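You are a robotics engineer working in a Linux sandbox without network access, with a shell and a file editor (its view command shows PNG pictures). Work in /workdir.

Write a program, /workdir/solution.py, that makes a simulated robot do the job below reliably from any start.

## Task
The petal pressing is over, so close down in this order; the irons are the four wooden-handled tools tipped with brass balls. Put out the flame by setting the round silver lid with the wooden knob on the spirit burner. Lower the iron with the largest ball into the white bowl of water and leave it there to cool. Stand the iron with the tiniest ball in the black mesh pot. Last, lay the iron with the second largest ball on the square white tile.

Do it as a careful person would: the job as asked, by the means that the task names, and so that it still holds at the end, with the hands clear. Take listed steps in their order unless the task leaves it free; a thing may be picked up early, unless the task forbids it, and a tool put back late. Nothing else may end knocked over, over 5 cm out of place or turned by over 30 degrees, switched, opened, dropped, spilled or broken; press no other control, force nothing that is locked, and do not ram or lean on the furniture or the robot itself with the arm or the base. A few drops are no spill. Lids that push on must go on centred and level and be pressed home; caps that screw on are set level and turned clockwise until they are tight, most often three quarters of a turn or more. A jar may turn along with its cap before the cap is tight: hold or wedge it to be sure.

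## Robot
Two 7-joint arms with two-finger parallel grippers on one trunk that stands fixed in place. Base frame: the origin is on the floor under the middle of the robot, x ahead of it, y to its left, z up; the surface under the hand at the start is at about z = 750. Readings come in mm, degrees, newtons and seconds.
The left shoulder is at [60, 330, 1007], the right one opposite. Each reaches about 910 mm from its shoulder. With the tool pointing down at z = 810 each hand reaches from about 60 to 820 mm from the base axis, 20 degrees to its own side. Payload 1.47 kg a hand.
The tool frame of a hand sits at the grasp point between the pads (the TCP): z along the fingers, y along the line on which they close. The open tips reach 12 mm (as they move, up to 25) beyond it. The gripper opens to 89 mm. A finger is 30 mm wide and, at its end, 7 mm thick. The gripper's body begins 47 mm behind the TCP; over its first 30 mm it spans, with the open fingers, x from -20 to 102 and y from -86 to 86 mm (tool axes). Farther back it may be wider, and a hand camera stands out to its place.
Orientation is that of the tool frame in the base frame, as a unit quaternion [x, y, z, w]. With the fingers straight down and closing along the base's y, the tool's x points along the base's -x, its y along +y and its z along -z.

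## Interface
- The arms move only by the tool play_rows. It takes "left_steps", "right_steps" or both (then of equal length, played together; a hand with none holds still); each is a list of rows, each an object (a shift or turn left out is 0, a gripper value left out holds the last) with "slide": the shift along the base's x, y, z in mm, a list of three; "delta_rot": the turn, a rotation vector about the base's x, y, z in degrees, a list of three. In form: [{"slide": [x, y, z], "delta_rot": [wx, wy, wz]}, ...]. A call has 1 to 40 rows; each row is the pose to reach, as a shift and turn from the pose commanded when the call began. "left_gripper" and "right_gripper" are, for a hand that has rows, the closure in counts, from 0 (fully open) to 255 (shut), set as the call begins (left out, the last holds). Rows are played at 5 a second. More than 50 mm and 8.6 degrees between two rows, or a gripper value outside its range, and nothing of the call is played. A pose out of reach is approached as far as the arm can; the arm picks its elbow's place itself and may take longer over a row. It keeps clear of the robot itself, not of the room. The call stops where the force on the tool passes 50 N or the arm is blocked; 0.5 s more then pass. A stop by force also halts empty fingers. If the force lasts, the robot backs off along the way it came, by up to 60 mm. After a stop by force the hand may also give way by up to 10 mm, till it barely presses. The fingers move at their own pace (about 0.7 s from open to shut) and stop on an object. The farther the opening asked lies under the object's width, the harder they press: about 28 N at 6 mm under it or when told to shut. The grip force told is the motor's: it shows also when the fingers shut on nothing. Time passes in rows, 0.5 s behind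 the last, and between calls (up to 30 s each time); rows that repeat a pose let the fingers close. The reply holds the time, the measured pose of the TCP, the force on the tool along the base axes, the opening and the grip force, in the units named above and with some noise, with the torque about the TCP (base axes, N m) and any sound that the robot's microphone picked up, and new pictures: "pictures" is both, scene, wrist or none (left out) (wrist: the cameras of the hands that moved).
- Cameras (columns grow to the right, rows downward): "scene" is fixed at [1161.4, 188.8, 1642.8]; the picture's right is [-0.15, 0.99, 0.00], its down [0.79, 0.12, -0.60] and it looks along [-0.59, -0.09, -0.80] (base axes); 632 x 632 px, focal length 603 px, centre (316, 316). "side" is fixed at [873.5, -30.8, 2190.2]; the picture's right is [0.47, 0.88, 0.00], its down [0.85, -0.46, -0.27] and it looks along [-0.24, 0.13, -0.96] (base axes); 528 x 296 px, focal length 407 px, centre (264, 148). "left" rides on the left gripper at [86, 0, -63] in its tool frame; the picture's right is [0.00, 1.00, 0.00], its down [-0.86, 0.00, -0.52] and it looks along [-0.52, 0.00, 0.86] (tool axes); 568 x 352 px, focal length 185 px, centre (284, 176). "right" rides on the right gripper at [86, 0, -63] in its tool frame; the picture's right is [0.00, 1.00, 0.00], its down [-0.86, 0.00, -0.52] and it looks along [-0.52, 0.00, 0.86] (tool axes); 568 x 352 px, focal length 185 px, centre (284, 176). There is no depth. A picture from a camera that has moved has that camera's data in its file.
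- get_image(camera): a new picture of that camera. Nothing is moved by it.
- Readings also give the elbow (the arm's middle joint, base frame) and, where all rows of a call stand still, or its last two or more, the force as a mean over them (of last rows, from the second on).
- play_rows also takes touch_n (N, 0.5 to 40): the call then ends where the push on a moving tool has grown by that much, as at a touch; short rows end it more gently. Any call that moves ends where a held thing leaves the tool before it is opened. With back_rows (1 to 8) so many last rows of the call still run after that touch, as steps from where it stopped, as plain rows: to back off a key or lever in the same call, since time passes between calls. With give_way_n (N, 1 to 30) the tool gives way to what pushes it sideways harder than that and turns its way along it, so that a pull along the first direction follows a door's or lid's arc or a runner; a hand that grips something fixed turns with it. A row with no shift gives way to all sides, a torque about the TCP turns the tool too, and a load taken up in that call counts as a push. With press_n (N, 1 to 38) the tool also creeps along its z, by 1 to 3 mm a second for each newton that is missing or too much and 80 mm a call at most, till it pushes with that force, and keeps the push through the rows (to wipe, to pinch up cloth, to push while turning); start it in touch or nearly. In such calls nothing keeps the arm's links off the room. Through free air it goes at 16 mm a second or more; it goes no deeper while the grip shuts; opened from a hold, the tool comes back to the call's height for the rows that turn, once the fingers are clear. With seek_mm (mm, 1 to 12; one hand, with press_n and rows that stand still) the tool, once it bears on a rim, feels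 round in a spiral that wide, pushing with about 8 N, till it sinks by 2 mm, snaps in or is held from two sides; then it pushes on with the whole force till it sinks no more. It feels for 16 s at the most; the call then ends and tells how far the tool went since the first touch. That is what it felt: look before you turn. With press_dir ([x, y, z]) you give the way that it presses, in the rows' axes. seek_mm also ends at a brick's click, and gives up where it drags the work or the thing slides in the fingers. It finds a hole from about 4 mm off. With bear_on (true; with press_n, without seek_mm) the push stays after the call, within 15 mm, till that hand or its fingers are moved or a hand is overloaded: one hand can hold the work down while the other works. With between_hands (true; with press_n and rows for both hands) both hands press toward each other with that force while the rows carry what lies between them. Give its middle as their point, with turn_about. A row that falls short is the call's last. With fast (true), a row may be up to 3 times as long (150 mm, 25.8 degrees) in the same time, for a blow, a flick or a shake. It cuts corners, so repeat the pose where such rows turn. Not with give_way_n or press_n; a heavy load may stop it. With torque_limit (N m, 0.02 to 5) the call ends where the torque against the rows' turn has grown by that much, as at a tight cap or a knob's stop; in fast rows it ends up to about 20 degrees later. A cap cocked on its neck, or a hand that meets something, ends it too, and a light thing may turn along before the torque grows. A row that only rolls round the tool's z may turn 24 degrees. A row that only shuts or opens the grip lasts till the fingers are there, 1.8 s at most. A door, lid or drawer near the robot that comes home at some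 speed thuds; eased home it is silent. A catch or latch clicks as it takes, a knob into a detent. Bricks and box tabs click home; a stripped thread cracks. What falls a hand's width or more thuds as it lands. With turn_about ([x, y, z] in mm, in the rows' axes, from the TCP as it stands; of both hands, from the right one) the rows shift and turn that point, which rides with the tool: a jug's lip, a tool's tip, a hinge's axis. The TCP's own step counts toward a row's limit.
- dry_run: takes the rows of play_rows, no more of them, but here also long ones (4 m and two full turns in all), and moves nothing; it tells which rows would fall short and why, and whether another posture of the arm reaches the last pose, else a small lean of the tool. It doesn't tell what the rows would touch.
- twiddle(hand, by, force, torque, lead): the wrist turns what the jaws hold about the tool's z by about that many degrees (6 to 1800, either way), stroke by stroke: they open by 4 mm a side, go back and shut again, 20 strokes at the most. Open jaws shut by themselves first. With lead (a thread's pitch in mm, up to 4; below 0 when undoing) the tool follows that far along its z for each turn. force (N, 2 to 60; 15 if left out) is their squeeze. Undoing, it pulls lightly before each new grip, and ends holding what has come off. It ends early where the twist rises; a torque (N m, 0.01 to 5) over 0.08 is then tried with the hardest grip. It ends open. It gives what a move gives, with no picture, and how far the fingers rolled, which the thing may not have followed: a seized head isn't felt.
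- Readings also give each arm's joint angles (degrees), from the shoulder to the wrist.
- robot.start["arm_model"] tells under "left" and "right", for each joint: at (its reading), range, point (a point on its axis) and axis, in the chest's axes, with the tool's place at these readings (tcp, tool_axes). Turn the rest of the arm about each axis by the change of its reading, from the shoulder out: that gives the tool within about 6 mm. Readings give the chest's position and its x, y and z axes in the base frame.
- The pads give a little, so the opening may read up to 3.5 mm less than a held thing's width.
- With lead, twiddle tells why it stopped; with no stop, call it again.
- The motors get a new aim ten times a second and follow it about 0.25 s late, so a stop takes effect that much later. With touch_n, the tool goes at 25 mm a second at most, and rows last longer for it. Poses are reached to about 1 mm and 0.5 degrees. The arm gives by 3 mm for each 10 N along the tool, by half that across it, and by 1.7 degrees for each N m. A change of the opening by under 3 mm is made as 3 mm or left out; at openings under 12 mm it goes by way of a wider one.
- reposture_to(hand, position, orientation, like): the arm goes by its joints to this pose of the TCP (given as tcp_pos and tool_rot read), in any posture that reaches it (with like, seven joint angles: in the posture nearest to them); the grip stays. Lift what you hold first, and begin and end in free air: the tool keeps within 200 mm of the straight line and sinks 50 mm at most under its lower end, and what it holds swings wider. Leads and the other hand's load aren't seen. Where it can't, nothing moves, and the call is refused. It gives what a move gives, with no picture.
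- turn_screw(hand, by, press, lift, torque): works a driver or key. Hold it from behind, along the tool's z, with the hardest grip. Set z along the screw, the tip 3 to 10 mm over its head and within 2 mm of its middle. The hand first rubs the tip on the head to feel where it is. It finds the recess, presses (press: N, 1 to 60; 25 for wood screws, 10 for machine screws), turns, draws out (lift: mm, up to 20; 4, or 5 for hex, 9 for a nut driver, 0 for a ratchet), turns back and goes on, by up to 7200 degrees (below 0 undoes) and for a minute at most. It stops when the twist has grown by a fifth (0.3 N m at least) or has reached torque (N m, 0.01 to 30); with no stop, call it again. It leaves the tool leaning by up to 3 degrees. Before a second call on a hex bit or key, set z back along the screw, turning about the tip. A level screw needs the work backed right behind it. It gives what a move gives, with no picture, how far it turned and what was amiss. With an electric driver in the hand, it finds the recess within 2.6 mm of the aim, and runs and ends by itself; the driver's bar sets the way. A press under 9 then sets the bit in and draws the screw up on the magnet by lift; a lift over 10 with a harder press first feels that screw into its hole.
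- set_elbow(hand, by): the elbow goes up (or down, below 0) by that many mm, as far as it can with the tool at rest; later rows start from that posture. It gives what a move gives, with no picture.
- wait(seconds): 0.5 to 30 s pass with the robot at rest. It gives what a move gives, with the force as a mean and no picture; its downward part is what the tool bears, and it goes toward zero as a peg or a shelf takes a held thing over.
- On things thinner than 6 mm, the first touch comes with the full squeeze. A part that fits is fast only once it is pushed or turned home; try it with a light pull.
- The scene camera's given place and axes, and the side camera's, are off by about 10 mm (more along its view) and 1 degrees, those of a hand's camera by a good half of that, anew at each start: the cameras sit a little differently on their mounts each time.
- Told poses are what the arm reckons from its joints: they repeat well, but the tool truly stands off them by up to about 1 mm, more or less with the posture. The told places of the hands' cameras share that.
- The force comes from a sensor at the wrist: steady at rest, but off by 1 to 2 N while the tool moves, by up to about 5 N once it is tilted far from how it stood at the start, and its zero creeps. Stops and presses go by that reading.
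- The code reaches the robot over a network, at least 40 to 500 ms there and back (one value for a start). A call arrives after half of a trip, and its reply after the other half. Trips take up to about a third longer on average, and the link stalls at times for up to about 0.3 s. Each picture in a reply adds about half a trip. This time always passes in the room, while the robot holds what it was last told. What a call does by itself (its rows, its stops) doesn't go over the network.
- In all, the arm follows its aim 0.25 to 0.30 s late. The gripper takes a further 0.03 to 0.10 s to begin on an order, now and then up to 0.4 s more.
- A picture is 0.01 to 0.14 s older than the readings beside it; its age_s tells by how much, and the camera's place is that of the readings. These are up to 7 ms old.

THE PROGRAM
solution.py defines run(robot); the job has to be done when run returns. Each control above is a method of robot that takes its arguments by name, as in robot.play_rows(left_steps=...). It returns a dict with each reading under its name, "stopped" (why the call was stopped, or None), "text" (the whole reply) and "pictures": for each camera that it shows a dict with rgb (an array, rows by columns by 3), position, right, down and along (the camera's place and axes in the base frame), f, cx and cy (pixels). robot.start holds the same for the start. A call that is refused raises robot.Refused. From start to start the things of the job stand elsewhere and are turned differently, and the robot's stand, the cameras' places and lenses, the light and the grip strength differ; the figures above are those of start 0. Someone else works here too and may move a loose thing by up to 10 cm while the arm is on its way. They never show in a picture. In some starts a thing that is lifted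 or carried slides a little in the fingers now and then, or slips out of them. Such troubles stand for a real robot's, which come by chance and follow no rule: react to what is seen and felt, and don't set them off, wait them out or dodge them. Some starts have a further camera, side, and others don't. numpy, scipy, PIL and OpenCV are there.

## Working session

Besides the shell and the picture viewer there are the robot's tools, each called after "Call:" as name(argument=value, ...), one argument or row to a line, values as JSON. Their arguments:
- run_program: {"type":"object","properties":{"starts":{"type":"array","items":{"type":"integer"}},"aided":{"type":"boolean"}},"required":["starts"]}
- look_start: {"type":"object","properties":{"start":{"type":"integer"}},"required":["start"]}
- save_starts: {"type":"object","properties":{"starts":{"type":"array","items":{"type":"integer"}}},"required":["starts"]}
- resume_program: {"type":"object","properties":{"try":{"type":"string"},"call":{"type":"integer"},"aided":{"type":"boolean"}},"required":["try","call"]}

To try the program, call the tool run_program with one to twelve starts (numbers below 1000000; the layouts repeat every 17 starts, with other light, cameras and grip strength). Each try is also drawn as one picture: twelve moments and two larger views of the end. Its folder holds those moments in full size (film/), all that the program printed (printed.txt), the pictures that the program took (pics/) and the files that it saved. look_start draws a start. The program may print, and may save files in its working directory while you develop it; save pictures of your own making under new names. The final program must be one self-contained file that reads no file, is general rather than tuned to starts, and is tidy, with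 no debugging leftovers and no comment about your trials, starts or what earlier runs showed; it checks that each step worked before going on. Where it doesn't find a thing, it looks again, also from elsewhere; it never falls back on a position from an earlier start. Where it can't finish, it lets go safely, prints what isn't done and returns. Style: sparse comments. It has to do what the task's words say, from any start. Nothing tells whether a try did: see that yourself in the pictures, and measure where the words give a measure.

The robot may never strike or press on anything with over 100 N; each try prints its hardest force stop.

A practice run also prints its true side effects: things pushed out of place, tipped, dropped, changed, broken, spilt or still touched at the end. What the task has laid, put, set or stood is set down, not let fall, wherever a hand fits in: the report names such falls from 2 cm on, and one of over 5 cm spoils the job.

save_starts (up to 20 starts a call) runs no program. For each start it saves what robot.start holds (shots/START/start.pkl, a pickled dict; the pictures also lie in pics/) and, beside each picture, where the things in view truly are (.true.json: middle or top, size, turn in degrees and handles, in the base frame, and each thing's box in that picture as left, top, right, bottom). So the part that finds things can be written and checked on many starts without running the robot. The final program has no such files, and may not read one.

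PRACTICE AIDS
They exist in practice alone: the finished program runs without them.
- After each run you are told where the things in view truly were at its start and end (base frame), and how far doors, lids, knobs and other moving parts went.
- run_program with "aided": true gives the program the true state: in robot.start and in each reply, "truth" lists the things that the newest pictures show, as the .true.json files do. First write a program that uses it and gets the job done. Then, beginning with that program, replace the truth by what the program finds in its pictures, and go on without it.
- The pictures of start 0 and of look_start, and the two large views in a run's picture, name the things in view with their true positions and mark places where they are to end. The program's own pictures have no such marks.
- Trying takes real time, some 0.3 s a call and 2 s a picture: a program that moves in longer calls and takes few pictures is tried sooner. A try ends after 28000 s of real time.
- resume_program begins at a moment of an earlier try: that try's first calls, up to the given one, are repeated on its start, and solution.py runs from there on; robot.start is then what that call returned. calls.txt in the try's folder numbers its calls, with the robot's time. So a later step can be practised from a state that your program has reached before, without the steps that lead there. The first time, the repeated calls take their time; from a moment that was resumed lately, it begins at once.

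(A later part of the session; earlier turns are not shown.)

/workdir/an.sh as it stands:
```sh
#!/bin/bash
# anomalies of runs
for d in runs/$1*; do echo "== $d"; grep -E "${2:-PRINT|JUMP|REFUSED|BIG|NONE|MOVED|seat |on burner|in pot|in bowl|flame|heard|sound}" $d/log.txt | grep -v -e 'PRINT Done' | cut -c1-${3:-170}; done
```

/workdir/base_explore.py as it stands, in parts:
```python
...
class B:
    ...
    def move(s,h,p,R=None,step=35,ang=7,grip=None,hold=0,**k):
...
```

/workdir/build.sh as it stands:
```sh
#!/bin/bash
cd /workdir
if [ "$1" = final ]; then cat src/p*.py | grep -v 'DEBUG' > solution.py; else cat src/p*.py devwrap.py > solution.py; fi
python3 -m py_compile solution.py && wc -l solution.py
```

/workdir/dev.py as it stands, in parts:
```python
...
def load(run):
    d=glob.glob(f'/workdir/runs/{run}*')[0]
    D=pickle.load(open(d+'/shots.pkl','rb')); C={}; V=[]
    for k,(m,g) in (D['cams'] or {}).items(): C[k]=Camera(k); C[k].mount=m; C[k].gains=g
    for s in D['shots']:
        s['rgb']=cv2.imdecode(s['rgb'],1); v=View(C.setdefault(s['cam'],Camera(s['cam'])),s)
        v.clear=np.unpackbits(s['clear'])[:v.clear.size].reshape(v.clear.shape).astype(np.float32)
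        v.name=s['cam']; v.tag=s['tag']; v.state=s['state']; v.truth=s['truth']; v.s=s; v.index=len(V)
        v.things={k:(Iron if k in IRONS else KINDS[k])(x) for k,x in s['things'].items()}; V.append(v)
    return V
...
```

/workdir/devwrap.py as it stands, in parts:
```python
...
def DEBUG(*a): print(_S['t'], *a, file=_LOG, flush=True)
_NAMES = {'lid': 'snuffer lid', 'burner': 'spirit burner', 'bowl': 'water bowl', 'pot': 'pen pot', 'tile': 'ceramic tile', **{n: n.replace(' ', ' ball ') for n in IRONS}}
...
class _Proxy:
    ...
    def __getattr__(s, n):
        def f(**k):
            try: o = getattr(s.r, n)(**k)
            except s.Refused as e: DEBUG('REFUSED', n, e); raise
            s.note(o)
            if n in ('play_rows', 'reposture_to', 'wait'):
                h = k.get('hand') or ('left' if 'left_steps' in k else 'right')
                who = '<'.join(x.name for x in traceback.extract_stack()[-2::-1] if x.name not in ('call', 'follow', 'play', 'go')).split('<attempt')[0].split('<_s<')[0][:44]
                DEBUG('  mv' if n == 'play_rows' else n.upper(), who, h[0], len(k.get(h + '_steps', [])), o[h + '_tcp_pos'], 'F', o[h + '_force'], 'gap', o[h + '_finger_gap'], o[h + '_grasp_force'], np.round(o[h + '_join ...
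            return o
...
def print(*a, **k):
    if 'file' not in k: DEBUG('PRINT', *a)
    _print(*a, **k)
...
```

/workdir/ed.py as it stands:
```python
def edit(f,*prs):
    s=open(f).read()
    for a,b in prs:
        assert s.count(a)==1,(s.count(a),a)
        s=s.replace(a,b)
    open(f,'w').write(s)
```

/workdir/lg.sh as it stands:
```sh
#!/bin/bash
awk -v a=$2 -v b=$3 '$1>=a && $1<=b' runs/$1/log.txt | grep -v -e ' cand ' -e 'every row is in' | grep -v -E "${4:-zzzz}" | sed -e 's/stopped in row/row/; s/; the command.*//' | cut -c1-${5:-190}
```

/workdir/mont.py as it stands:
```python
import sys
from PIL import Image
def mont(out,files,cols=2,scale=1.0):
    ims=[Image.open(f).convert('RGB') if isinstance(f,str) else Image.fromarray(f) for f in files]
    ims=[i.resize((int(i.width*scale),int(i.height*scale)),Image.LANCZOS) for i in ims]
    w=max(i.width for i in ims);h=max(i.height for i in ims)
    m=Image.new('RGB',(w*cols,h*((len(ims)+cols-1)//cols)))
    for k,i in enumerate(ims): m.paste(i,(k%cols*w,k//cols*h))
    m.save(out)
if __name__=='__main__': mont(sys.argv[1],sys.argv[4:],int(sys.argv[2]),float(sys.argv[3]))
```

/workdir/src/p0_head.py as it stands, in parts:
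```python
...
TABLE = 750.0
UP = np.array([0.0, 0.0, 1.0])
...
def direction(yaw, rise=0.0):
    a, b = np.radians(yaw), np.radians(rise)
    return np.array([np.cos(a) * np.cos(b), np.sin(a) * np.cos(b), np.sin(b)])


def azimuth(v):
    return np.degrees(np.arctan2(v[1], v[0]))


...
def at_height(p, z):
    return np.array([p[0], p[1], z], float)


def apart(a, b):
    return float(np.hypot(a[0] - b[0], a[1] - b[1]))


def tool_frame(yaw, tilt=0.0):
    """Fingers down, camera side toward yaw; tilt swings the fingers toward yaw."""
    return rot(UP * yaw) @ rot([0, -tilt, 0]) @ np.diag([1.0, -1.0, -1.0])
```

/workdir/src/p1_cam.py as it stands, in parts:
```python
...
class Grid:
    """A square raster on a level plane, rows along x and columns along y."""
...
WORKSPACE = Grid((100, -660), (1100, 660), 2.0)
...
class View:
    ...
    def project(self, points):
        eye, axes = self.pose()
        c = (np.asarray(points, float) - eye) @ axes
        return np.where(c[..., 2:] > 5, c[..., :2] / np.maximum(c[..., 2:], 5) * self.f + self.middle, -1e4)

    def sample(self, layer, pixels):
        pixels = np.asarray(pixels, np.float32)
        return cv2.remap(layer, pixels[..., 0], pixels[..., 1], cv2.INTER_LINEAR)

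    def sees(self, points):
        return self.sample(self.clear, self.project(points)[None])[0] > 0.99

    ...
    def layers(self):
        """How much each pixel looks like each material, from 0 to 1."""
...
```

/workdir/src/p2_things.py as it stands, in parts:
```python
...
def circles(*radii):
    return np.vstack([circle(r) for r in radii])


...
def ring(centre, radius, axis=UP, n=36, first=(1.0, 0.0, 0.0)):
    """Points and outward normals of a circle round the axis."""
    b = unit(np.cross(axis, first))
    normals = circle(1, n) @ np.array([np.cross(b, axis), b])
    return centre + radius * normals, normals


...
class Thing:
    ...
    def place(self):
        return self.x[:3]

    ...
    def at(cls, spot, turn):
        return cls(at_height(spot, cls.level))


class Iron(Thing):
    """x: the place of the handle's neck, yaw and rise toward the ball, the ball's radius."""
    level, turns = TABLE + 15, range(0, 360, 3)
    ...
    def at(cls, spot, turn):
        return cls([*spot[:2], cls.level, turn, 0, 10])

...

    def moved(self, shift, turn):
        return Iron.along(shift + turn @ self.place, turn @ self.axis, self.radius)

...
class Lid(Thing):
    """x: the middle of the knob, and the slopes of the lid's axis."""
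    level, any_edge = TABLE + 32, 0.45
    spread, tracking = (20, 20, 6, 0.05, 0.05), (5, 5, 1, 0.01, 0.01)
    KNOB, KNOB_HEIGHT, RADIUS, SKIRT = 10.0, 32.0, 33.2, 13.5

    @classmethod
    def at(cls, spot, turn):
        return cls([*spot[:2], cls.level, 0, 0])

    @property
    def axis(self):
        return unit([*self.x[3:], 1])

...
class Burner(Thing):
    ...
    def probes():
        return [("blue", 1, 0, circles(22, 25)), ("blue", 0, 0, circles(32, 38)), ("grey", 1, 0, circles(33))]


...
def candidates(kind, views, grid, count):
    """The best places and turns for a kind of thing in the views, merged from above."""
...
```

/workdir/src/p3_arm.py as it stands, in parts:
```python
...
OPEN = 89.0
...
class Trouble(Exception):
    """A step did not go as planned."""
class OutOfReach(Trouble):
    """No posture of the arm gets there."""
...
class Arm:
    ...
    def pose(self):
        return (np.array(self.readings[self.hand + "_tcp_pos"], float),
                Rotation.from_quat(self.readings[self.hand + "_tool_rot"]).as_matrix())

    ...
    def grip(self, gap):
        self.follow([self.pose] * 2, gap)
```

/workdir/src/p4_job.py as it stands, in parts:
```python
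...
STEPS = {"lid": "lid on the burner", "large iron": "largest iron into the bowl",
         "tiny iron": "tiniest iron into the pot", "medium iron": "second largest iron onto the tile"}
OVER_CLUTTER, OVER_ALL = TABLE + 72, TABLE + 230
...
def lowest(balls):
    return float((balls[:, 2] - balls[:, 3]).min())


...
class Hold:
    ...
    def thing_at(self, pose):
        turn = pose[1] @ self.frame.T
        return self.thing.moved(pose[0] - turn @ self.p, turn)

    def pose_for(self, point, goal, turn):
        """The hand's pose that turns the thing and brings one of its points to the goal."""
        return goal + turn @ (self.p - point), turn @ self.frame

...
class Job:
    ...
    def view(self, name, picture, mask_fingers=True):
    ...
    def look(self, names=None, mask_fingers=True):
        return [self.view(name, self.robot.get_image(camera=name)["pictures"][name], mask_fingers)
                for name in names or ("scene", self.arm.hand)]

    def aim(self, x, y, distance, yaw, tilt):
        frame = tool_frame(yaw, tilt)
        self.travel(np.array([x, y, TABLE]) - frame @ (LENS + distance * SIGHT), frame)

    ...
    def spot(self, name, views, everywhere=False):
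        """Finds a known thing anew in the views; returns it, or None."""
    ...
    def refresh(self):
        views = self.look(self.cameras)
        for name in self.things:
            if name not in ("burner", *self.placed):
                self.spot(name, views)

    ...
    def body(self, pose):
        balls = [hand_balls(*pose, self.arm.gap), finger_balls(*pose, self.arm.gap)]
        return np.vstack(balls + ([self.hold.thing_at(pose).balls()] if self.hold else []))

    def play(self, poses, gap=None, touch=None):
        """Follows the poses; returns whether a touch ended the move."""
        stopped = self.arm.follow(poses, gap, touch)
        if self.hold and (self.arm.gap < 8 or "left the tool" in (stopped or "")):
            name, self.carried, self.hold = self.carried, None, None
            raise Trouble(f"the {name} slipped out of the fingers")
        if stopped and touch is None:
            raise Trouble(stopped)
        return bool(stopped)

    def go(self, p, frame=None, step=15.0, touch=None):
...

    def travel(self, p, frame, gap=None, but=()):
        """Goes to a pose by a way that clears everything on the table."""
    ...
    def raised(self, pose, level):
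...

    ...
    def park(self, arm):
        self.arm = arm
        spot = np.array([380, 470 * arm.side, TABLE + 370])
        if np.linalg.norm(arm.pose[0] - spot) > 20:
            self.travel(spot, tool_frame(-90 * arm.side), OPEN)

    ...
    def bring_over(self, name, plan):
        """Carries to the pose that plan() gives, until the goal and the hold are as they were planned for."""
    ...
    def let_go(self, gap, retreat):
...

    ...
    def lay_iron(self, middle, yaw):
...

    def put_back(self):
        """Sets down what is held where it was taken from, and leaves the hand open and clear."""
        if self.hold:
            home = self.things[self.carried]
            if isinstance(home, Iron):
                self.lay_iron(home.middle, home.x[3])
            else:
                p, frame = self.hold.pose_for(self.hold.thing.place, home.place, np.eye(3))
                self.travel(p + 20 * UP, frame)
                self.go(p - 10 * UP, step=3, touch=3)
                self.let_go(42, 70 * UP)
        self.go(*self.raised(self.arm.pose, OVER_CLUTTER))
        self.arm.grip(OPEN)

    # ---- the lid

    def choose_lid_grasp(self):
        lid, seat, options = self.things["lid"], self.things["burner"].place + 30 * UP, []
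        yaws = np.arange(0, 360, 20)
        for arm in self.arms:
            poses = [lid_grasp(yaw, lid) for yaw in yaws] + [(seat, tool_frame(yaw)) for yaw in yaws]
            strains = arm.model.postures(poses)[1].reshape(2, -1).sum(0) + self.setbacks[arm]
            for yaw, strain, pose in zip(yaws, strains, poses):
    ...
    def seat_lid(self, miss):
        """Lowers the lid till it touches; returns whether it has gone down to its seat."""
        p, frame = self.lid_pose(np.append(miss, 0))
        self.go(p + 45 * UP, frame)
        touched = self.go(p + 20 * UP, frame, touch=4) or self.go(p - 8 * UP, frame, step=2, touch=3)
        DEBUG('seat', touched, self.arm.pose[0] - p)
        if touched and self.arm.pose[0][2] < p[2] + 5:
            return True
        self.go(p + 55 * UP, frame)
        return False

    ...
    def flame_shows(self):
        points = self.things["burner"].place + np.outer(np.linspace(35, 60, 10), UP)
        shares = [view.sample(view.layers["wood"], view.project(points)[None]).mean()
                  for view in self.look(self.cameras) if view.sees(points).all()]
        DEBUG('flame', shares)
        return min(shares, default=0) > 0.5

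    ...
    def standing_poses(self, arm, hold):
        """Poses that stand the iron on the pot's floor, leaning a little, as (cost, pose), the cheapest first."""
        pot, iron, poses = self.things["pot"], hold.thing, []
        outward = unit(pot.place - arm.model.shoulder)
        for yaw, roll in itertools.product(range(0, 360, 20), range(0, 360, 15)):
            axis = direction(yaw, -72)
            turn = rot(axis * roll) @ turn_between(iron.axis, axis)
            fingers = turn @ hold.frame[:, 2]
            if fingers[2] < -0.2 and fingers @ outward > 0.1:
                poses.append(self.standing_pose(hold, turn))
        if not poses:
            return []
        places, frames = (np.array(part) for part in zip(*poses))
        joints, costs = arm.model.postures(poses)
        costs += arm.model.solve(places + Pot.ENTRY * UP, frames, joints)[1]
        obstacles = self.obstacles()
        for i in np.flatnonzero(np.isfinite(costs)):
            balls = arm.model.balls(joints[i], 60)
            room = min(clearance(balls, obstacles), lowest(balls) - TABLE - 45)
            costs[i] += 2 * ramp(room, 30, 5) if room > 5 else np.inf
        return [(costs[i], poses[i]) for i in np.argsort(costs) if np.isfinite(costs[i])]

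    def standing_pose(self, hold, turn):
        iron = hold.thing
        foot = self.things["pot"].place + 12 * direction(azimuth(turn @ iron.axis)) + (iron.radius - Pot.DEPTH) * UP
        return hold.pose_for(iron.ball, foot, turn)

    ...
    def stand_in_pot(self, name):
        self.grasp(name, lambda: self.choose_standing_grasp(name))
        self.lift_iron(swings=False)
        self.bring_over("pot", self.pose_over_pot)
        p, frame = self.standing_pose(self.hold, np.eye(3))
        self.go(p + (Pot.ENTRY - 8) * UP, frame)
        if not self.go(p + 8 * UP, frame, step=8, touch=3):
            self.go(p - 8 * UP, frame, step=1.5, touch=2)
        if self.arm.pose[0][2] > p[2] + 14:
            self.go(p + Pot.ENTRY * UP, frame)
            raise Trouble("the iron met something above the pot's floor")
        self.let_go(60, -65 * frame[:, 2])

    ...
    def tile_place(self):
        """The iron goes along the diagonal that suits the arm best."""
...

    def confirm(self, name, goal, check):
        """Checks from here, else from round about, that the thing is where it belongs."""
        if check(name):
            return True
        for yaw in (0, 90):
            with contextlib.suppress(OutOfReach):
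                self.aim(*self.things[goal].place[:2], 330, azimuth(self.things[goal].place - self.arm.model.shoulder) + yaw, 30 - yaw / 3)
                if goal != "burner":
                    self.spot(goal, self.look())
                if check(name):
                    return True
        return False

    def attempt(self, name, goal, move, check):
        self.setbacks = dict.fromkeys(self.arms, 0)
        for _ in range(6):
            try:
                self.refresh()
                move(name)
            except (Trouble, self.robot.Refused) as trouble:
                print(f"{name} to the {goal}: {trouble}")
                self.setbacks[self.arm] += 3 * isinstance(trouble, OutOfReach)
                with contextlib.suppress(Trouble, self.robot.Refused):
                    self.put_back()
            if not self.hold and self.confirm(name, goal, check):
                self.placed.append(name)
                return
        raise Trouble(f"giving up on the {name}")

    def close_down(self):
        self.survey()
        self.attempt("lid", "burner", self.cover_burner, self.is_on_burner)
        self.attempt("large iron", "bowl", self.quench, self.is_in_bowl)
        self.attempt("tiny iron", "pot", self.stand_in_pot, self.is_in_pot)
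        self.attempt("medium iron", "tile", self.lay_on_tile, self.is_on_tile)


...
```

```bash
cd /workdir && ./an.sh 008 'PRINT|JUMP [^l]|REFUSED|BIG|NONE|MOVED|heard|sound|dry [lr]|SLID [0-9][0-9]' | grep -v 'spot bowl.*NONE'; for k in 'seat ' 'on burner' 'in bowl' 'in pot' 'flame' 'stand options'; do cat runs/008*/log.txt | grep "$k" | cut -c1-100; done; ./lg.sh 008_start13 125 165 spot
```

```text
== runs/008_start10
160.1 spot medium iron [58, 59, 60] NONE 
== runs/008_start11
180.7 JUMP tiny ball iron [ 811. -158.  843.] [ 799. -168.  836.] 117.0 142.0 105
== runs/008_start12
157.6 JUMP tiny ball iron [762.   5. 843.] [769.   1. 835.] 58.0 50.0 62
== runs/008_start13
147.2 PRINT tiny iron to the pot: the tiny iron slipped out of the fingers
158.1 REFUSED reposture_to it found no way there; nothing moved
158.1 dry left hand would fall short: row 9, 10, 11, 12, 13, 14, 15, 16 (row 9: the arm is stretched; short by 6.0 mm and 5.0 degrees; no clear posture reaches the last p
158.1 spot tiny iron [56, 57, 58] [237.2 263.8 765.4 269.   -0.9   4.2] sup 0.94 seen 0.7 MOVED 7 ERR [0.3 1.1 2.5] true [237. 268. 763.] 89.0 2
193.2 JUMP tiny ball iron [771.   3. 841.] [773.  -3. 834.] 35.0 25.0 59
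200.3 spot medium iron [74, 75, 76] NONE 
200.3 spot tile [74, 75, 76] NONE 
227.6 held medium iron 83 slid 3.3 ERR [-0.3  0.7  3.6] true [438. 233. 835.] 135.0 1 BIG
== runs/008_start14
161.3 JUMP tiny ball iron [ 811. -137.  844.] [ 820. -134.  834.] 66.0 59.0 59
173.3 JUMP medium ball iron [312. 104. 764.] [308. 169. 765.] 88.0 86.0 62
177.1 spot medium iron [61, 62] [308.4 173.  765.4 265.7  -0.4  13.7] sup 0.79 seen 1.8 MOVED 68 ERR [ 0.1 -0.1  0.4] true [308. 169. 765.] 86.0 62
188.0 held medium iron 67 SLID 12.2 ERR [0.3 0.2 0.5] true [307. 169. 838.] 85.0 64
== runs/008_start15
172.5 JUMP tiny ball iron [850.  -8. 844.] [857.  -7. 834.] 85.0 77.0 63
== runs/008_start6
65.4 held lid 22 SLID 4.6 ERR [ 1.4 -0.4  3.7] true [ 365. -184.  855.] 91.0 5 BIG
104.3 held large iron 37 SLID 9.5 ERR [-2.1  3.9 -4.4] true [ 302. -186.  915.] 124.0 39 BIG
139.9 JUMP tiny ball iron [288. 137. 763.] [289. 214. 763.] 86.0 87.0 171
142.6 JUMP tiny ball iron [289. 214. 763.] [302. 241. 763.] 87.0 87.0 57
143.4 spot tiny iron [47, 48] [301.4 238.  763.8 266.4  -1.3   5.3] sup 0.90 seen 1.7 MOVED 107 ERR [-0.4  1.3  0.9] true [302. 241. 763.] 87.0 57
169.2 held tiny iron 55 SLID 10.1 ERR [-0.8 -2.3 -2. ] true [ 858. -166.  961.] 137.0 100
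180.5 JUMP tiny ball iron [ 853. -174.  843.] [ 861. -166.  835.] 143.0 124.0 68
== runs/008_start7
63.6 JUMP snuffer lid [405.  74. 769.] [353.  73. 769.] 87.0 86.0 0
66.6 spot lid [16, 17] [355.6  74.  784.8   0.   -0. ] sup 0.90 seen 0.8 MOVED 49 ERR [2.2 1.1 2.8] true [353.  73. 769.] 86.0 0
128.8 held large iron 39 SLID 8.6 ERR [-1.6  2.4 -3.8] true [353. -63. 915.] 125.0 39 BIG
198.9 JUMP tiny ball iron [ 789. -167.  843.] [ 782. -176.  835.] 121.0 141.0 117
== runs/008_start8
127.1 JUMP tiny ball iron [319. 200. 763.] [315. 148. 763.] 86.0 87.0 15
129.6 JUMP tiny ball iron [315. 148. 763.] [312. 114. 763.] 87.0 88.0 29
130.4 spot tiny iron [47, 48] [311.7 108.3 763.  267.6  -2.1   4.7] sup 0.98 seen 1.7 MOVED 86 ERR [-0.1 -0.9  0.2] true [312. 114. 763.] 88.0 29
160.1 JUMP tiny ball iron [900. 100. 843.] [912.  96. 835.] 81.0 60.0 62
167.0 spot medium iron [60, 61, 62] NONE 
== runs/008_start9
114.2 held large iron 39 slid 0.8 ERR [-3.5 -0.1 -3.5] true [450. -61. 899.] -165.0 39 BIG
169.6 JUMP tiny ball iron [780.  74. 844.] [791.  72. 835.] 68.0 51.0 76
70.2 seat True [ 0.  -0.3  1.3]
85.0 seat True [-0.1  0.2  1.5]
75.7 seat True [-0.3  0.4  2.2]
76.2 seat True [-0.2 -0.   2. ]
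70.4 seat True [ 0.  -0.1  3.2]
77.4 seat True [ 0.1 -0.2  0.4]
73.2 seat True [0.2 0.3 4.7]
95.2 seat True [-0.2  0.4 -2.2]
73.4 seat True [ 0.1 -0.5  0.7]
80.3 seat True [-0.5 -0.5  2.6]
76.7 on burner [ 456.4 -282.   814.7   -0.    -0. ] [-0.4 -1.2  0.3] 0.8793103448275862
92.1 on burner [ 380.3 -174.5  813.7   -0.     0. ] [-2.8 -0.8 -1. ] 0.8515625
82.5 on burner [ 416.1 -199.7  814.2    0.    -0. ] [ 0.7 -0.4  0.2] 0.859375
82.8 on burner [ 369.9 -142.4  815.     0.    -0. ] [ 0.2 -0.2  0.6] 0.90625
76.5 on burner [ 374.4 -294.1  815.6   -0.    -0. ] [-1.3 -0.6  2.3] 0.7890625
83.9 on burner [ 438.5 -238.4  814.9   -0.    -0. ] [-1.6 -1.8  0.4] 0.84375
79.6 on burner [ 397.5 -273.9  815.7   -0.    -0. ] [-0.8 -0.2  0.8] 0.890625
102.6 on burner [ 449.2 -150.   813.3   -0.     0. ] [-1.4 -0.9 -2.9] 0.8943089430894309
79.5 on burner [ 429.8 -211.   815.1   -0.    -0. ] [-1.4 -1.2  0.7] 0.9140625
87.0 on burner [ 408.9 -215.8  814.     0.    -0. ] [-1.3 -1.2  0.2] 0.9375
119.0 in bowl [ 481.1 -128.   823.8   14.3  -35.4   18.6] [ 557.8 -108.5  767.6] 0.85 1.6
137.1 in bowl [397.2 -42.9 823.9  29.9 -33.8  18.6] [467.2  -2.7 769.9] 0.8620689655172413 1.74
121.0 in bowl [423.  -47.3 824.2  30.2 -32.2  19. ] [494.2  -5.7 772.2] 0.85 2.0
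128.0 in bowl [392.6  -6.7 825.1  30.9 -32.9  18.7] [462.7  35.2 772.3] 0.8461538461538461 1.82
118.1 in bowl [ 397.7 -144.7  825.3   15.2  -33.8   18.5] [ 475.4 -123.5  771.3] 0.8539325842696629 
128.5 in bowl [454.6 -97.3 825.6  29.7 -34.6  18.7] [524.2 -57.6 770.5] 0.8809523809523809 1.68
122.5 in bowl [ 425.3 -121.9  826.9   14.1  -34.8   18.5] [ 502.5 -102.5  771.5] 0.8295454545454546 
151.9 in bowl [473.3   3.3 825.2  13.9 -34.8  18.8] [550.9  22.4 769.6] 0.85 1.6
117.3 in bowl [455.3 -59.1 824.2  14.1 -34.4  18.6] [533.  -39.5 769.4] 0.8426966292134831 1.78
128.8 in bowl [432.8 -64.4 825.9  14.8 -32.3  18.6] [512.2 -43.3 774. ] 0.86 2.0
160.1 in pot [879.3 -20.7 836.  -96.2 -69.    3.7] [876.1 -50.  759.4] 0.89 2.0
188.7 in pot [ 801.7 -170.1  831.   -37.8  -59.8    4.3] [ 834.7 -195.7  759.5] 0.8469387755102041 1
165.3 in pot [ 766.6   -0.3  829.2 -129.7  -58.7    5. ] [738.9 -33.6 757.8] 0.946236559139785 1.86
149.6 in pot [738.3   1.2 834.2   8.  -65.7   4.2] [772.    6.  758.9] 0.0 1.0
156.5 in pot [ 749.5    6.1  828.5 -104.   -57.4    4.2] [738.7 -37.2 758.9] 0.0 1.98
200.3 in pot [ 770.5   -4.6  830.  -154.8  -57.9    4.1] [730.8 -23.3 760.1] 0.9647058823529412 1.7
168.2 in pot [ 818.6 -137.2  829.  -120.9  -59.1    4.3] [ 796.7 -173.7  757.9] 0.82 2.0
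179.9 in pot [ 856.6   -9.5  830.3 -104.2  -58.5    4.3] [845.9 -51.4 759.7] 0.8588235294117647 1.7
187.6 in pot [ 861.1 -170.8  828.   -56.4  -58.8    5.1] [ 885.  -206.8  756.5] 0.9294117647058824 1
207.5 in pot [ 783.9 -179.   829.7  -39.6  -59.4    3.9] [ 816.3 -205.8  758.7] 0.89 2.0
167.0 in pot [ 912.1   93.4  829.3 -118.5  -59.2    4.8] [891.7  56.  757.8] 0.83 2.0
177.2 in pot [ 790.2   70.   829.8 -128.4  -59.5    4.6] [764.   37.  758.2] 0.94 2.0
76.7 flame [0.11498462]
92.1 flame [0.0, 0.23752499]
82.5 flame [0.99525803, 0.14333911]
82.8 flame [0.6829983, 0.04648583]
76.5 flame [0.0015977621, 0.23183203]
83.9 flame [0.0, 0.37696788]
79.6 flame [0.0, 0.11217506]
102.6 flame [0.17988268, 0.06059606]
79.5 flame [0.030097133, 0.15505369]
87.0 flame [0.0, 0.13524297]
119.0 stand options [(2.24, 'left', 46, (32, 35)), (2.69, 'right', 46, (42, 22))]
137.1 stand options [(2.44, 'left', 46, (42, 35)), (4.4, 'right', 46, (42, 10))]
121.0 stand options [(1.14, 'left', 46, (42, 35)), (4.09, 'right', 46, (42, 10))]
128.0 stand options [(1.83, 'left', 46, (32, 35)), (4.94, 'right', 46, (42, 10))]
158.1 stand options [(1.59, 'left', 46, (32, 35)), (5.42, 'right', 46, (42, 10))]
118.1 stand options [(2.65, 'left', 46, (42, 35)), (1.41, 'right', 46, (42, 35))]
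128.5 stand options [(3.11, 'left', 40, (42, 22)), (2.76, 'right', 40, (42, 22))]
122.5 stand options [(2.13, 'right', 46, (42, 22))]
143.4 stand options [(5.02, 'right', 46, (42, 10))]
151.9 stand options [(1.94, 'left', 46, (42, 35))]
117.3 stand options [(1.92, 'left', 46, (32, 35))]
130.4 stand options [(1.86, 'left', 46, (42, 35)), (4.0, 'right', 46, (42, 35))]
128.8 stand options [(1.33, 'left', 46, (42, 35)), (4.27, 'right', 46, (42, 10))]
125.2   mv grip<let_go<quench r 2 [382.9, -12.3, 849.9] F [0.2, 0.3, -0.1] gap 50.5 0.0 [ 60   1 -15 142  -9  24  23]  
128.0   mv let_go<quench r 11 [382.7, -11.7, 950.1] F [0.2, 0.1, 0.0] gap 50.5 0.1 [ 60 -11 -13 135 -10  43  23]  
128.0 in bowl [392.6  -6.7 825.1  30.9 -32.9  18.7] [462.7  35.2 772.3] 0.8461538461538461 1.82
128.0 stand options [(1.83, 'left', 46, (32, 35)), (4.94, 'right', 46, (42, 10))]
131.1   mv swing_toward<travel<park<use<grasp<stand_in_ r 2 [382.3, -12.1, 1003.4] F [0.5, 0.1, -0.4] gap 50.5 0.1 [ 59 -14 -12 129  -9  52  22]  
134.6 REPOSTURE_TO reposture<swing_toward<travel<park<use<grasp r 0 [379.3, -470.3, 1120.1] F [0.4, 0.3, 0.1] gap 50.5 0.1 [ -21  -24   -2  115   -1   89 -113]  
135.9   mv travel<park<use<grasp<stand_in_pot r 1 [380.9, -469.6, 1119.9] F [0.4, 0.0, -0.2] gap 88.7 0.1 [ -21  -24   -2  115   -1   89 -113]  
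137.5 REPOSTURE_TO reposture<swing_toward<travel<grasp<stand_in l 0 [238.0, 332.9, 996.7] F [0.0, 0.0, -0.9] gap 88.7 0.1 [ -40  -51    0  154   26   99 -131]  
140.0   mv travel<grasp<stand_in_pot l 7 [237.7, 332.8, 839.0] F [0.0, 0.1, -0.7] gap 46.5 0.0 [ -38  -34    3  172   32   69 -145]  
140.8   mv travel<grasp<stand_in_pot l 1 [238.4, 333.6, 825.3] F [0.1, 0.1, -0.9] gap 46.5 0.1 [ -37  -32    3  173   33   64 -147]  
141.9   mv grasp<stand_in_pot l 1 [237.9, 333.9, 815.7] F [0.2, 0.0, -0.7] gap 46.5 0.2 [ -36  -29    3  173   34   62 -148]  
144.1   mv grasp<stand_in_pot l 5 [239.0, 334.4, 780.0] F [-0.2, 0.0, -0.8] gap 45.9 0.1 [ -34  -17    2  173   39   52 -155]  
144.1 at grasp False [237.2 255.  765.4 269.1  -1.3   4.2] 1.0 1.8514466881115275
145.4   mv grip<grasp<stand_in_pot l 2 [239.0, 334.5, 780.1] F [0.1, 0.2, -0.7] gap 29.1 24.3 [ -34  -17    2  173   39   52 -155]  
147.2   mv lift_iron<stand_in_pot l 8 [239.3, 334.9, 847.2] F [0.2, 0.2, -0.9] gap 0.0 19.6 [ -38  -36    2  171   31   70 -144] row 7 (left hand): the held thing left the tool
147.2 PRINT tiny iron to the pot: the tiny iron slipped out of the fingers
148.0   mv put_back l 1 [238.8, 335.1, 849.3] F [0.0, -0.1, -0.9] gap 0.0 19.6 [ -38  -36    2  171   30   71 -144]  
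149.6   mv grip<put_back l 2 [238.9, 335.1, 849.3] F [0.0, -0.1, -1.0] gap 88.7 0.1 [ -38  -36    2  171   30   71 -144]  
149.6 in pot [738.3   1.2 834.2   8.  -65.7   4.2] [772.    6.  758.9] 0.0 1.0
152.1   mv swing_toward<travel<aim<confirm l 7 [239.4, 334.6, 997.0] F [-0.1, 0.2, -1.0] gap 88.7 0.1 [ -40  -49   -1  154   26   99 -132]  
155.6 REPOSTURE_TO reposture<swing_toward<travel<aim<confirm l 0 [726.4, 7.0, 996.4] F [-0.1, 0.3, -0.6] gap 88.7 0.1 [26 33  0 78  0 39  0]  
156.5   mv travel<aim<confirm l 1 [725.4, 7.2, 982.4] F [-0.3, 0.1, -0.6] gap 88.7 0.1 [26 33  0 80  0 37  0]  
156.5 in pot [ 749.5    6.1  828.5 -104.   -57.4    4.2] [738.7 -37.2 758.9] 0.0 1.98
158.1   mv swing_toward<travel<aim<confirm l 1 [726.2, 7.5, 996.3] F [0.0, 0.2, -0.8] gap 88.7 0.1 [25 33  0 78  0 39  0]  
158.1 REFUSED reposture_to it found no way there; nothing moved
158.1 dry left hand would fall short: row 9, 10, 11, 12, 13, 14, 15, 16 (row 9: the arm is stretched; short by 6.0 mm and 5.0 degrees; no clear posture reaches the last pose from here)
158.1 stand options [(1.59, 'left', 46, (32, 35)), (5.42, 'right', 46, (42, 10))]
163.7 REPOSTURE_TO reposture<swing_toward<travel<grasp<stand_in l 0 [238.6, 341.2, 996.5] F [0.3, 0.3, -0.9] gap 88.7 0.0 [ -42  -48    0  153   25  100 -134]  
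```

```bash
cd /workdir && cat > st.py <<'E'
import re,glob,sys,numpy as np
np.set_printoptions(precision=2,suppress=True,linewidth=170)
R={}
for p in sys.argv[1:]:
  for f in glob.glob(f'runs/{p}*/log.txt'):
    for l in open(f):
        m=re.search(r'found (.*?) \[(.*?)\] ([\d.]+) ERR \[(.*?)\]',l)
        if m: R.setdefault(m[1],[]).append([*map(float,m[4].split()),float(m[3]),float(m[2].split()[-1])])
        m=re.search(r'calib 5 (\d+) \[.*?\] ([\d.]+)',l)
        if m: R.setdefault('calib',[]).append([float(m[1]),float(m[2])])
        m=re.search(r'held (.*?) \d+ \w+ ([\d.]+) ERR \[(.*?)\]',l)
        if m: R.setdefault('held '+m[1],[]).append([*map(float,m[3].split()),float(m[2])])
        m=re.search(r' hold \[(.*?)\] \[.*?\] ([\d.]+) ([\d.]+)',l)
        if m: R.setdefault('holdsup %d'%len(m[1].split()),[]).append([float(m[2]),float(m[3]),float(m[2])*float(m[3])])
        m=re.search(r'at grasp (\w+) \[(.*?)\] ([\d.]+) ([\d.]+)',l)
        if m: R.setdefault('atgrasp %d'%len(m[2].split()),[]).append([m[1]=='True',float(m[3]),float(m[4])])
        m=re.search(r'seat True \[(.*?)\]',l)
        if m: R.setdefault('seat',[]).append([float(m[1].split()[2])])
        m=re.search(r'(in pot|in bowl) \[(.*?)\] \[.*?\] ([\d.]+)',l)
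        if m and float(m[3])>.2: R.setdefault(m[1],[]).append([float(m[2].split()[4]),float(m[3])])
for k,v in sorted(R.items()): v=np.array(v); print(k,len(v),'mean',v.mean(0),'min',v.min(0),'max',v.max(0))
print('pot rises',sorted(round(v[0]) for v in R['in pot']))
E
python3 st.py 006 007 008; for k in Iron Lid Burner Bowl Pot Tile; do echo $k; for d in runs/00[678]*; do awk '/found large/{exit} {print}' $d/log.txt | grep "cand $k" | awk '{print $(NF-1)}' | sort -r | sed -n "$([ $k = Iron ] && echo 5 || echo 2)p"; done | sort -r | tr '\n' ' '; echo; done
```

```text
atgrasp 5 18 mean [0.   0.76 0.93] min [0.   0.67 0.11] max [0.   0.81 1.45]
atgrasp 6 53 mean [0.   0.94 1.94] min [0.   0.76 0.48] max [0.   1.   4.43]
bowl 17 mean [  0.04  -0.06  -0.01   0.99 804.99] min [ -1.    -1.    -0.4    0.97 804.6 ] max [  0.8   1.3   0.4   1.  805.4]
burner 17 mean [ -0.13   0.04   0.78   0.52 797.78] min [ -1.1  -0.9  -0.7   0.4 796.3] max [  1.3   1.1   4.3   0.6 801.3]
calib 17 mean [1193.35    0.18] min [896.     0.14] max [1429.      0.21]
held large iron 34 mean [-1.36  0.59 -1.54  5.55] min [-3.5 -1.8 -4.5  0.8] max [0.5 3.9 0.8 9.6]
held lid 39 mean [0.31 0.25 1.09 2.71] min [-1.6 -1.2 -0.8  0.5] max [ 1.8  1.3  3.7 10.6]
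held medium iron 36 mean [-0.18  0.64  0.64  2.94] min [-1.7 -1.5 -2.3  0.7] max [ 1.6  2.3  5.2 12.2]
held tiny iron 36 mean [ 0.26 -0.56 -0.22  3.45] min [-1.2 -3.6 -2.8  0.7] max [ 2.2  1.9  6.7 10.1]
holdsup 5 39 mean [0.79 1.3  1.03] min [0.56 1.   0.75] max [0.88 1.47 1.22]
holdsup 6 106 mean [0.88 1.28 1.12] min [0.7  0.92 0.84] max [0.99 1.7  1.54]
in bowl 17 mean [-33.76   0.86] min [-35.4    0.82] max [-32.     0.89]
in pot 17 mean [-61.04   0.91] min [-74.7    0.82] max [-57.9    0.98]
large iron 17 mean [ 0.31 -0.37 -0.05  0.97 18.61] min [-0.7  -1.3  -1.7   0.92 18.3 ] max [ 1.3  0.4  0.7  1.  18.9]
lid 17 mean [ 0.15 -0.01  0.39  0.96  0.  ] min [-0.7  -0.7  -0.4   0.94 -0.  ] max [ 1.1   0.9   1.1   0.98 -0.  ]
medium iron 17 mean [ 0.22  0.38  1.32  0.96 12.7 ] min [-0.7  -0.9  -0.    0.94 12.2 ] max [ 1.1   1.2   2.3   0.99 13.1 ]
pot 17 mean [  0.13   0.15   0.17   0.69 847.17] min [ -0.9   -1.4   -0.3    0.49 846.7 ] max [  1.2   1.9   0.7   0.8 847.7]
seat 16 mean [1.46] min [-2.2] max [4.7]
small iron 17 mean [ 0.21 -0.38  0.11  0.96  8.31] min [-0.5  -1.4  -0.9   0.93  7.7 ] max [1.   1.3  0.9  0.99 9.2 ]
tile 17 mean [ 0.11 -0.29 -0.24  0.99 47.2 ] min [-1.1  -3.6  -0.6   0.96 -2.4 ] max [ 1.1  1.1  0.2  1.  89.1]
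tiny iron 17 mean [0.19 0.47 0.96 0.96 4.1 ] min [-0.7 -0.6 -0.4  0.9  3.6] max [1.  1.8 1.7 1.  4.5]
pot rises [-75, -69, -69, -60, -60, -60, -59, -59, -59, -59, -59, -59, -59, -58, -58, -58, -58]
Iron
0.93 0.92 0.66 0.61 0.61 0.6 0.58 0.58 0.57 0.57 0.54 0.54 0.51 0.5 0.49 0.47 0.33 
Lid
0.63 0.62 0.61 0.6 0.59 0.57 0.55 0.54 0.54 0.53 0.52 0.52 0.51 0.5 0.49 0.47 0.46 
Burner
0.33 0.29 0.29 0.21 0.16 0.16 0.0 0.0 0.0 0.0 0.0 0.0 0.0 0.0 0.0 0.0 0.0 
Bowl
0.56 0.54 0.42 0.39 0.3 0.3 0.29 0.26 0.26 0.25 0.25 0.25 0.25 0.23 0.22 0.21 0.11 
Pot
0.47 0.33 0.3 0.23 0.22 0.21 0.17 0.17 0.17 0.17 0.16 0.16 0.16 0.13 0.12 0.12 0.1 
Tile
0.96 0.5 0.47 0.47 0.47 0.46 0.46 0.46 0.46 0.46 0.46 0.46 0.46 0.46 0.45 0.45 0.45 
```

```bash
cd /workdir && for d in runs/00[678]*; do awk '/found large/{exit} {print}' $d/log.txt | grep -E "cand (Burner|Pot|Lid)" | awk -v d=$d '($3=="Burner" && $(NF-1)>0.2 && $(NF-1)<0.46) || ($3=="Pot" && $(NF-1)>0.29 && $(NF-1)<0.62) || ($3=="Lid" && $(NF-1)>0.58 && $(NF-1)<0.9) {print d, $0}' | cut -c10-110; done; grep -h -B1 -A3 'held lid .* SLID 10' runs/00[78]*/log.txt | cut -c1-160; grep -l 'held lid .* SLID 10' runs/00[78]*/log.txt; cat runs/00[78]*/log.txt | grep 'spot burner' | awk '{for(i=1;i<NF;i++) if($i=="sup") printf "%s ", $(i+1)}'
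```

```text
start16 41.3     cand Burner [ 400.1 -160.1  798.7] 0.28 0.44 5.0
start0 33.4     cand Pot [919.9 210.3 847.4] 0.29 0.49 3.83
start2 35.7     cand Lid [ 357.5 -166.7  779.4   -0.     0.1] 0.4 0.59 5.23
start3 35.5     cand Pot [738.5 113.5 847.2] 0.09 0.3 4.97
start4 35.8     cand Burner [ 450.7 -210.1  797.1] 0.25 0.4 6.0
start10 34.0     cand Lid [ 398.6 -233.5  778.3    0.    -0. ] 0.3 0.61 6.0
start10 34.0     cand Pot [881.4 -46.8 847. ] 0.14 0.33 3.31
start11 39.9     cand Lid [ 315.9 -147.2  778.5   -0.1    0. ] 0.31 0.62 5.72
start11 39.9     cand Burner [ 110.3 -489.1  796.9] 0.32 0.33 2.06
start11 39.9     cand Pot [ 821.8 -171.5  847. ] 0.13 0.47 4.78
start11 39.9     cand Pot [ 815.6 -161.5  847.1] 0.13 0.31 4.79
start12 36.7     cand Burner [ 109.2 -460.9  797. ] 0.28 0.29 0.5
start12 36.7     cand Pot [754.5  -7.1 847.5] 0.47 0.6 5.44
start15 36.9     cand Lid [ 377.8 -216.6  781.2   -0.    -0. ] 0.35 0.63 6.0
start15 36.9     cand Burner [ 199.8 -563.1  797. ] 0.34 0.24 2.81
start15 36.9     cand Burner [ 201.  -613.1  797.1] 0.29 0.29 2.92
start6 35.7     cand Lid [ 331.5 -242.8  781.6   -0.     0. ] 0.35 0.6 5.88
start7 43.1     cand Burner [ 129.5 -449.3  797.4] 0.29 0.21 1.48
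66.3 hold [356.1  32.2 822.8   0.    0. ] [354.6  32.3 814.   -0.   -0. ] 0.8297872340425532 1.46875
66.3 held lid 20 SLID 10.6 ERR [-0.9  0.7  1. ] true [356.  32. 800.] 97.0 1
66.3 dry every row is in reach
69.8   mv travel<bring_over<cover_burner l 10 [390.3, -98.0, 888.6] F [-0.3, 0.1, -0.4] gap 19.6 28.7 [  49   18    4  107   -1   55 -107]  
69.8 hold [388.9 -97.7 868.1  -0.   -0. ] [390.7 -96.8 867.8   0.   -0. ] 0.7526881720430108 1.453125
runs/007_start2/log.txt
0.45 0.50 0.54 0.51 0.53 0.65 0.52 0.60 0.58 0.57 0.55 0.63 0.47 0.51 0.59 0.54 
```

```bash
cd /workdir && python3 - <<'E'
from ed import edit
edit('src/p2_things.py',
('''        return [("blue", 1, 0, circles(22, 25)), ("blue", 0, 0, circles(32, 38)), ("grey", 1, 0, circles(33))]
''','''        return [("blue", 1, 0, circles(22, 25)), ("blue", 0, 0, circles(32, 38)), ("grey", 1, 0, circles(33)),
                ("wood", 1, 20, circles(4))]
'''),
('''(5, 5, 1, 0.01, 0.01)
''','''(5, 5, 1, 0.01, 0.01)
    enough = 0.66
'''))
s=open('src/p4_job.py').read()
i=s.index('    def confirm(');j=s.index('    def close_down(')
s=s[:i]+'''    def confirm(self, name, goal, check):
        """Checks from here, else from two more sides, that the thing is where it belongs."""
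        if check(name):
            return True
        outward = azimuth(self.things[goal].place - self.arm.model.shoulder)
        for yaw in (outward - 35, outward + 35):
            with contextlib.suppress(OutOfReach):
                self.aim(*self.things[goal].place[:2], 340, yaw, 35)
                if goal != "burner":
                    self.spot(goal, self.look())
                if check(name):
                    return True
        return False

    def attempt(self, name, goal, move, check):
        self.setbacks = dict.fromkeys(self.arms, 0)
        for _ in range(7):
            try:
                self.refresh()
                move(name)
            except (Trouble, self.robot.Refused) as trouble:
                print(f"{STEPS[name]}: {trouble}")
                self.setbacks[self.arm] += 3 * isinstance(trouble, OutOfReach)
                with contextlib.suppress(Trouble, self.robot.Refused):
                    self.put_back()
            if self.hold:
                break
            if apart(self.things[name].place, self.things[goal].place) < 130 and self.confirm(name, goal, check):
                self.placed.append(name)
                return
        raise Trouble(f"giving up on the {name}")

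'''+s[j:]
i=s.index('    def put_back(');j=s.index('    # ---- the lid')
s=s[:i]+'''    def put_back(self):
        """Sets down what is held where it was taken from, and leaves the hand open and clear."""
        if self.hold:
            home = self.things[self.carried]
            with contextlib.suppress(Trouble):
                if isinstance(home, Iron):
                    self.lay_iron(home.middle, home.x[3])
                else:
                    self.travel(*self.hold.pose_for(self.hold.thing.place, home.place + 20 * UP, np.eye(3)))
        if self.hold:
            self.go(self.arm.pose[0] - (lowest(self.body(self.arm.pose)) - TABLE + 8) * UP, step=3, touch=3)
            self.let_go(42, 70 * UP)
        self.go(*self.raised(self.arm.pose, OVER_CLUTTER))
        self.arm.grip(OPEN)

'''+s[j:]
open('src/p4_job.py','w').write(s)
edit('src/p4_job.py',
('''            name, self.carried, self.hold = self.carried, None, None
''','''            name, thing = self.carried, self.hold.thing_at(self.arm.pose)
            self.things[name], self.carried, self.hold = thing.fallen(), None, None
'''),
('self.travel(spot, tool_frame(-90 * arm.side), OPEN)','self.travel(spot, tool_frame(-90 * arm.side), None if self.hold else OPEN)'),
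('p[2] + 5:\n            return True','p[2] + 6:\n            return True'),
('return min(shares, default=0) > 0.5','return min(shares, default=0) > 0.65'),
('axis = direction(yaw, -72)','axis = direction(yaw, -75)'),
('.place + 12 * direction(azimuth','.place + 3 * direction(azimuth'),
('''        self.bring_over("pot", self.pose_over_pot)
''','''        if not self.standing_poses(self.arm, self.hold):
            self.lay_iron(*self.tile_place())
            raise OutOfReach("the iron is passed on to the other arm")
        self.bring_over("pot", self.pose_over_pot)
'''))
edit('src/p2_things.py',
('''        return cls(at_height(spot, cls.level))
''','''        return cls(at_height(spot, cls.level))

    def fallen(self):
        return self.at(self.place, 0)
'''),
('''    def moved(self, shift, turn):
        return Iron.along''','''    def fallen(self):
        return Iron([*self.x[:2], self.level, self.x[3], 0, self.radius])

    def moved(self, shift, turn):
        return Iron.along'''))
edit('devwrap.py',
("                DEBUG('  mv' if n","""                c = getattr(_S.get('job'), 'carried', None); t = _T.get(_NAMES.get(c))
                if t and any(x['name'] == t['name'] for x in o.get('truth', [])):
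                    rel = (np.array(t['centre']) - o[h + '_tcp_pos']) @ Rotation.from_quat(o[h + '_tool_rot']).as_matrix()
                    if _S.get('rel') is not None and np.linalg.norm(rel - _S['rel']) > 3 and 'let_go' not in who: DEBUG('REL', c, who, _S['rel'], rel, 'at', t['centre'])
                    _S['rel'] = rel
                elif who.startswith('grip<grasp'):
                    _S['rel'] = min(((np.array(x['centre']) - o[h + '_tcp_pos']) @ Rotation.from_quat(o[h + '_tool_rot']).as_matrix() for x in _T.values() if 'iron' in x['name'] or 'lid' in x['name']), key=lambda r: np.linalg.norm(r * (1, 5, 1)), default=None)
                DEBUG('  mv' if n"""))
E
./build.sh; cat > t1.py <<'E'
from dev import *
for d in sorted(glob.glob('runs/00[78]*')):
    V=load(d[5:]+'/' if 0 else d[5:]) if not glob.glob(d+'?') else None
    if V is None: continue
    S=[v for v in V if v.tag=='survey'][3:]
    c=candidates(Burner,S,WORKSPACE,3)
    B=[v for v in V if v.tag.endswith('bring_over/locate') and 'cover' in v.tag][:2]
    b=B[0].things['burner']
    c2=candidates(Burner,B,Grid(b.place-230,b.place+230,2.),3)
    pts=b.place+np.outer(np.linspace(35,60,10),UP)
    sh=[round(float(v.sample(v.layers['wood'],v.project(pts)[None]).mean()),1) for v in S+B if v.sees(pts).all()]
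    print(d[5:],[round(float(x.score),2) for x in c],[(round(float(x.score),2),round(apart(x.place,b.place))) for x in c2],min(sh),np.mean(sh).round(2))
E
python3 t1.py
```

```text
1608 solution.py
007_start0 [0.27, 0.13, 0.12] [(0.31, 2), (0.13, 142), (0.1, 207)] 0.4 0.78
007_start1 [0.33, 0.13, 0.13] [(0.34, 2), (0.12, 120), (0.12, 238)] 1.0 1.0
007_start2 [0.27, 0.13, 0.13] [(0.31, 3), (0.12, 167), (0.12, 192)] 0.3 0.61
007_start3 [0.29, 0.13, 0.13] [(0.4, 0), (0.12, 221), (0.1, 313)] 0.6 0.93
007_start4 [0.25, 0.13, 0.13] [(0.3, 2), (0.12, 80), (0.1, 91)] 1.0 1.0
007_start5 [0.38, 0.12, 0.12] [(0.42, 0), (0.11, 229), (0.09, 250)] 0.3 0.88
008_start10 [0.2, 0.14, 0.13] [(0.2, 0), (0.14, 108), (0.12, 108)] 0.4 0.41
008_start11 [0.27, 0.13, 0.13] [(0.23, 0), (0.14, 72), (0.12, 101)] 0.3 0.68
008_start12 [0.3, 0.14, 0.14] [(0.31, 0), (0.1, 274), (0.1, 242)] 0.1 0.56
008_start13 [0.3, 0.17, 0.13] [(0.34, 2), (0.11, 221), (0.09, 282)] 0.4 0.68
008_start14 [0.3, 0.14, 0.13] [(0.27, 0), (0.1, 245), (0.1, 201)] 0.6 0.63
008_start15 [0.26, 0.13, 0.13] [(0.23, 3), (0.12, 79), (0.1, 123)] 0.5 0.61
008_start6 [0.34, 0.16, 0.15] [(0.36, 0), (0.15, 107), (0.14, 142)] 1.0 1.0
008_start7 [0.34, 0.13, 0.13] [(0.39, 0), (0.12, 106), (0.1, 177)] 0.4 0.84
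008_start8 [0.25, 0.13, 0.13] [(0.23, 0), (0.11, 79), (0.11, 127)] 0.1 0.46
008_start9 [0.35, 0.13, 0.13] [(0.39, 0), (0.09, 324), (0.07, 306)] 0.7 0.88
```

```bash
cd /workdir && python3 - <<'E'
from ed import edit
edit('dev.py',("d=glob.glob(f'/workdir/runs/{run}*')[0]","d=sorted(glob.glob(f'/workdir/runs/{run}*'))[0]"))
E
cat > t1.py <<'E'
from dev import *
for d in sorted(glob.glob('runs/00[678]*')):
    V=load(d[5:])
    B=[v for v in V if v.tag.endswith('bring_over/locate') and 'cover' in v.tag][:2]
    A=[v for v in V if 'flame' in v.tag]
    if '006' in d: B+=[V[45],V[46]]
    b=B[0].things['burner']
    pts=ring(b.place+7*UP,19)[0]
    f=lambda W:[round(float(v.sample(np.maximum(v.layers['wood'],v.layers['blue']),v.project(pts)[None]).mean()),2) for v in W if v.sees(pts).all()]
    print(d[5:],f(B),f(A))
E
python3 t1.py
```

```text
006_start16 [0.43, 0.64, 0.8] [0.03, 0.0]
007_start0 [0.49, 0.64] [0.05, 0.0]
007_start1 [0.59, 0.67] [0.17, 0.01]
007_start2 [0.38, 0.41] [0.17, 0.0]
007_start3 [0.48, 0.72] [0.0]
007_start4 [0.61] [0.14, 0.0]
007_start5 [0.47, 0.65] [0.0]
008_start10 [0.26, 0.36] [0.07, 0.0]
008_start11 [0.45] [0.12, 0.0]
008_start12 [0.37, 0.5] [0.1, 0.0]
008_start13 [0.41, 0.42] [0.06, 0.0]
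008_start14 [0.34, 0.43] [0.16, 0.05]
008_start15 [0.46] [0.12, 0.06]
008_start6 [0.58, 0.65] [0.16, 0.0]
008_start7 [0.43, 0.58] [0.0, 0.0]
008_start8 [0.32, 0.45] [0.16, 0.06]
008_start9 [0.43, 0.58] [0.13, 0.02]
```

```bash
cd /workdir && python3 - <<'E'
from ed import edit
edit('src/p4_job.py',
('''        points = self.things["burner"].place + np.outer(np.linspace(35, 60, 10), UP)
        shares = [view.sample(view.layers["wood"], view.project(points)[None]).mean()
''','''        points = ring(self.things["burner"].place + 7 * UP, 19)[0]
        shares = [view.sample(np.maximum(view.layers["wood"], view.layers["blue"]), view.project(points)[None]).mean()
'''),('default=0) > 0.65','default=0) > 0.2'))
E
./build.sh
```

```text
1608 solution.py
```

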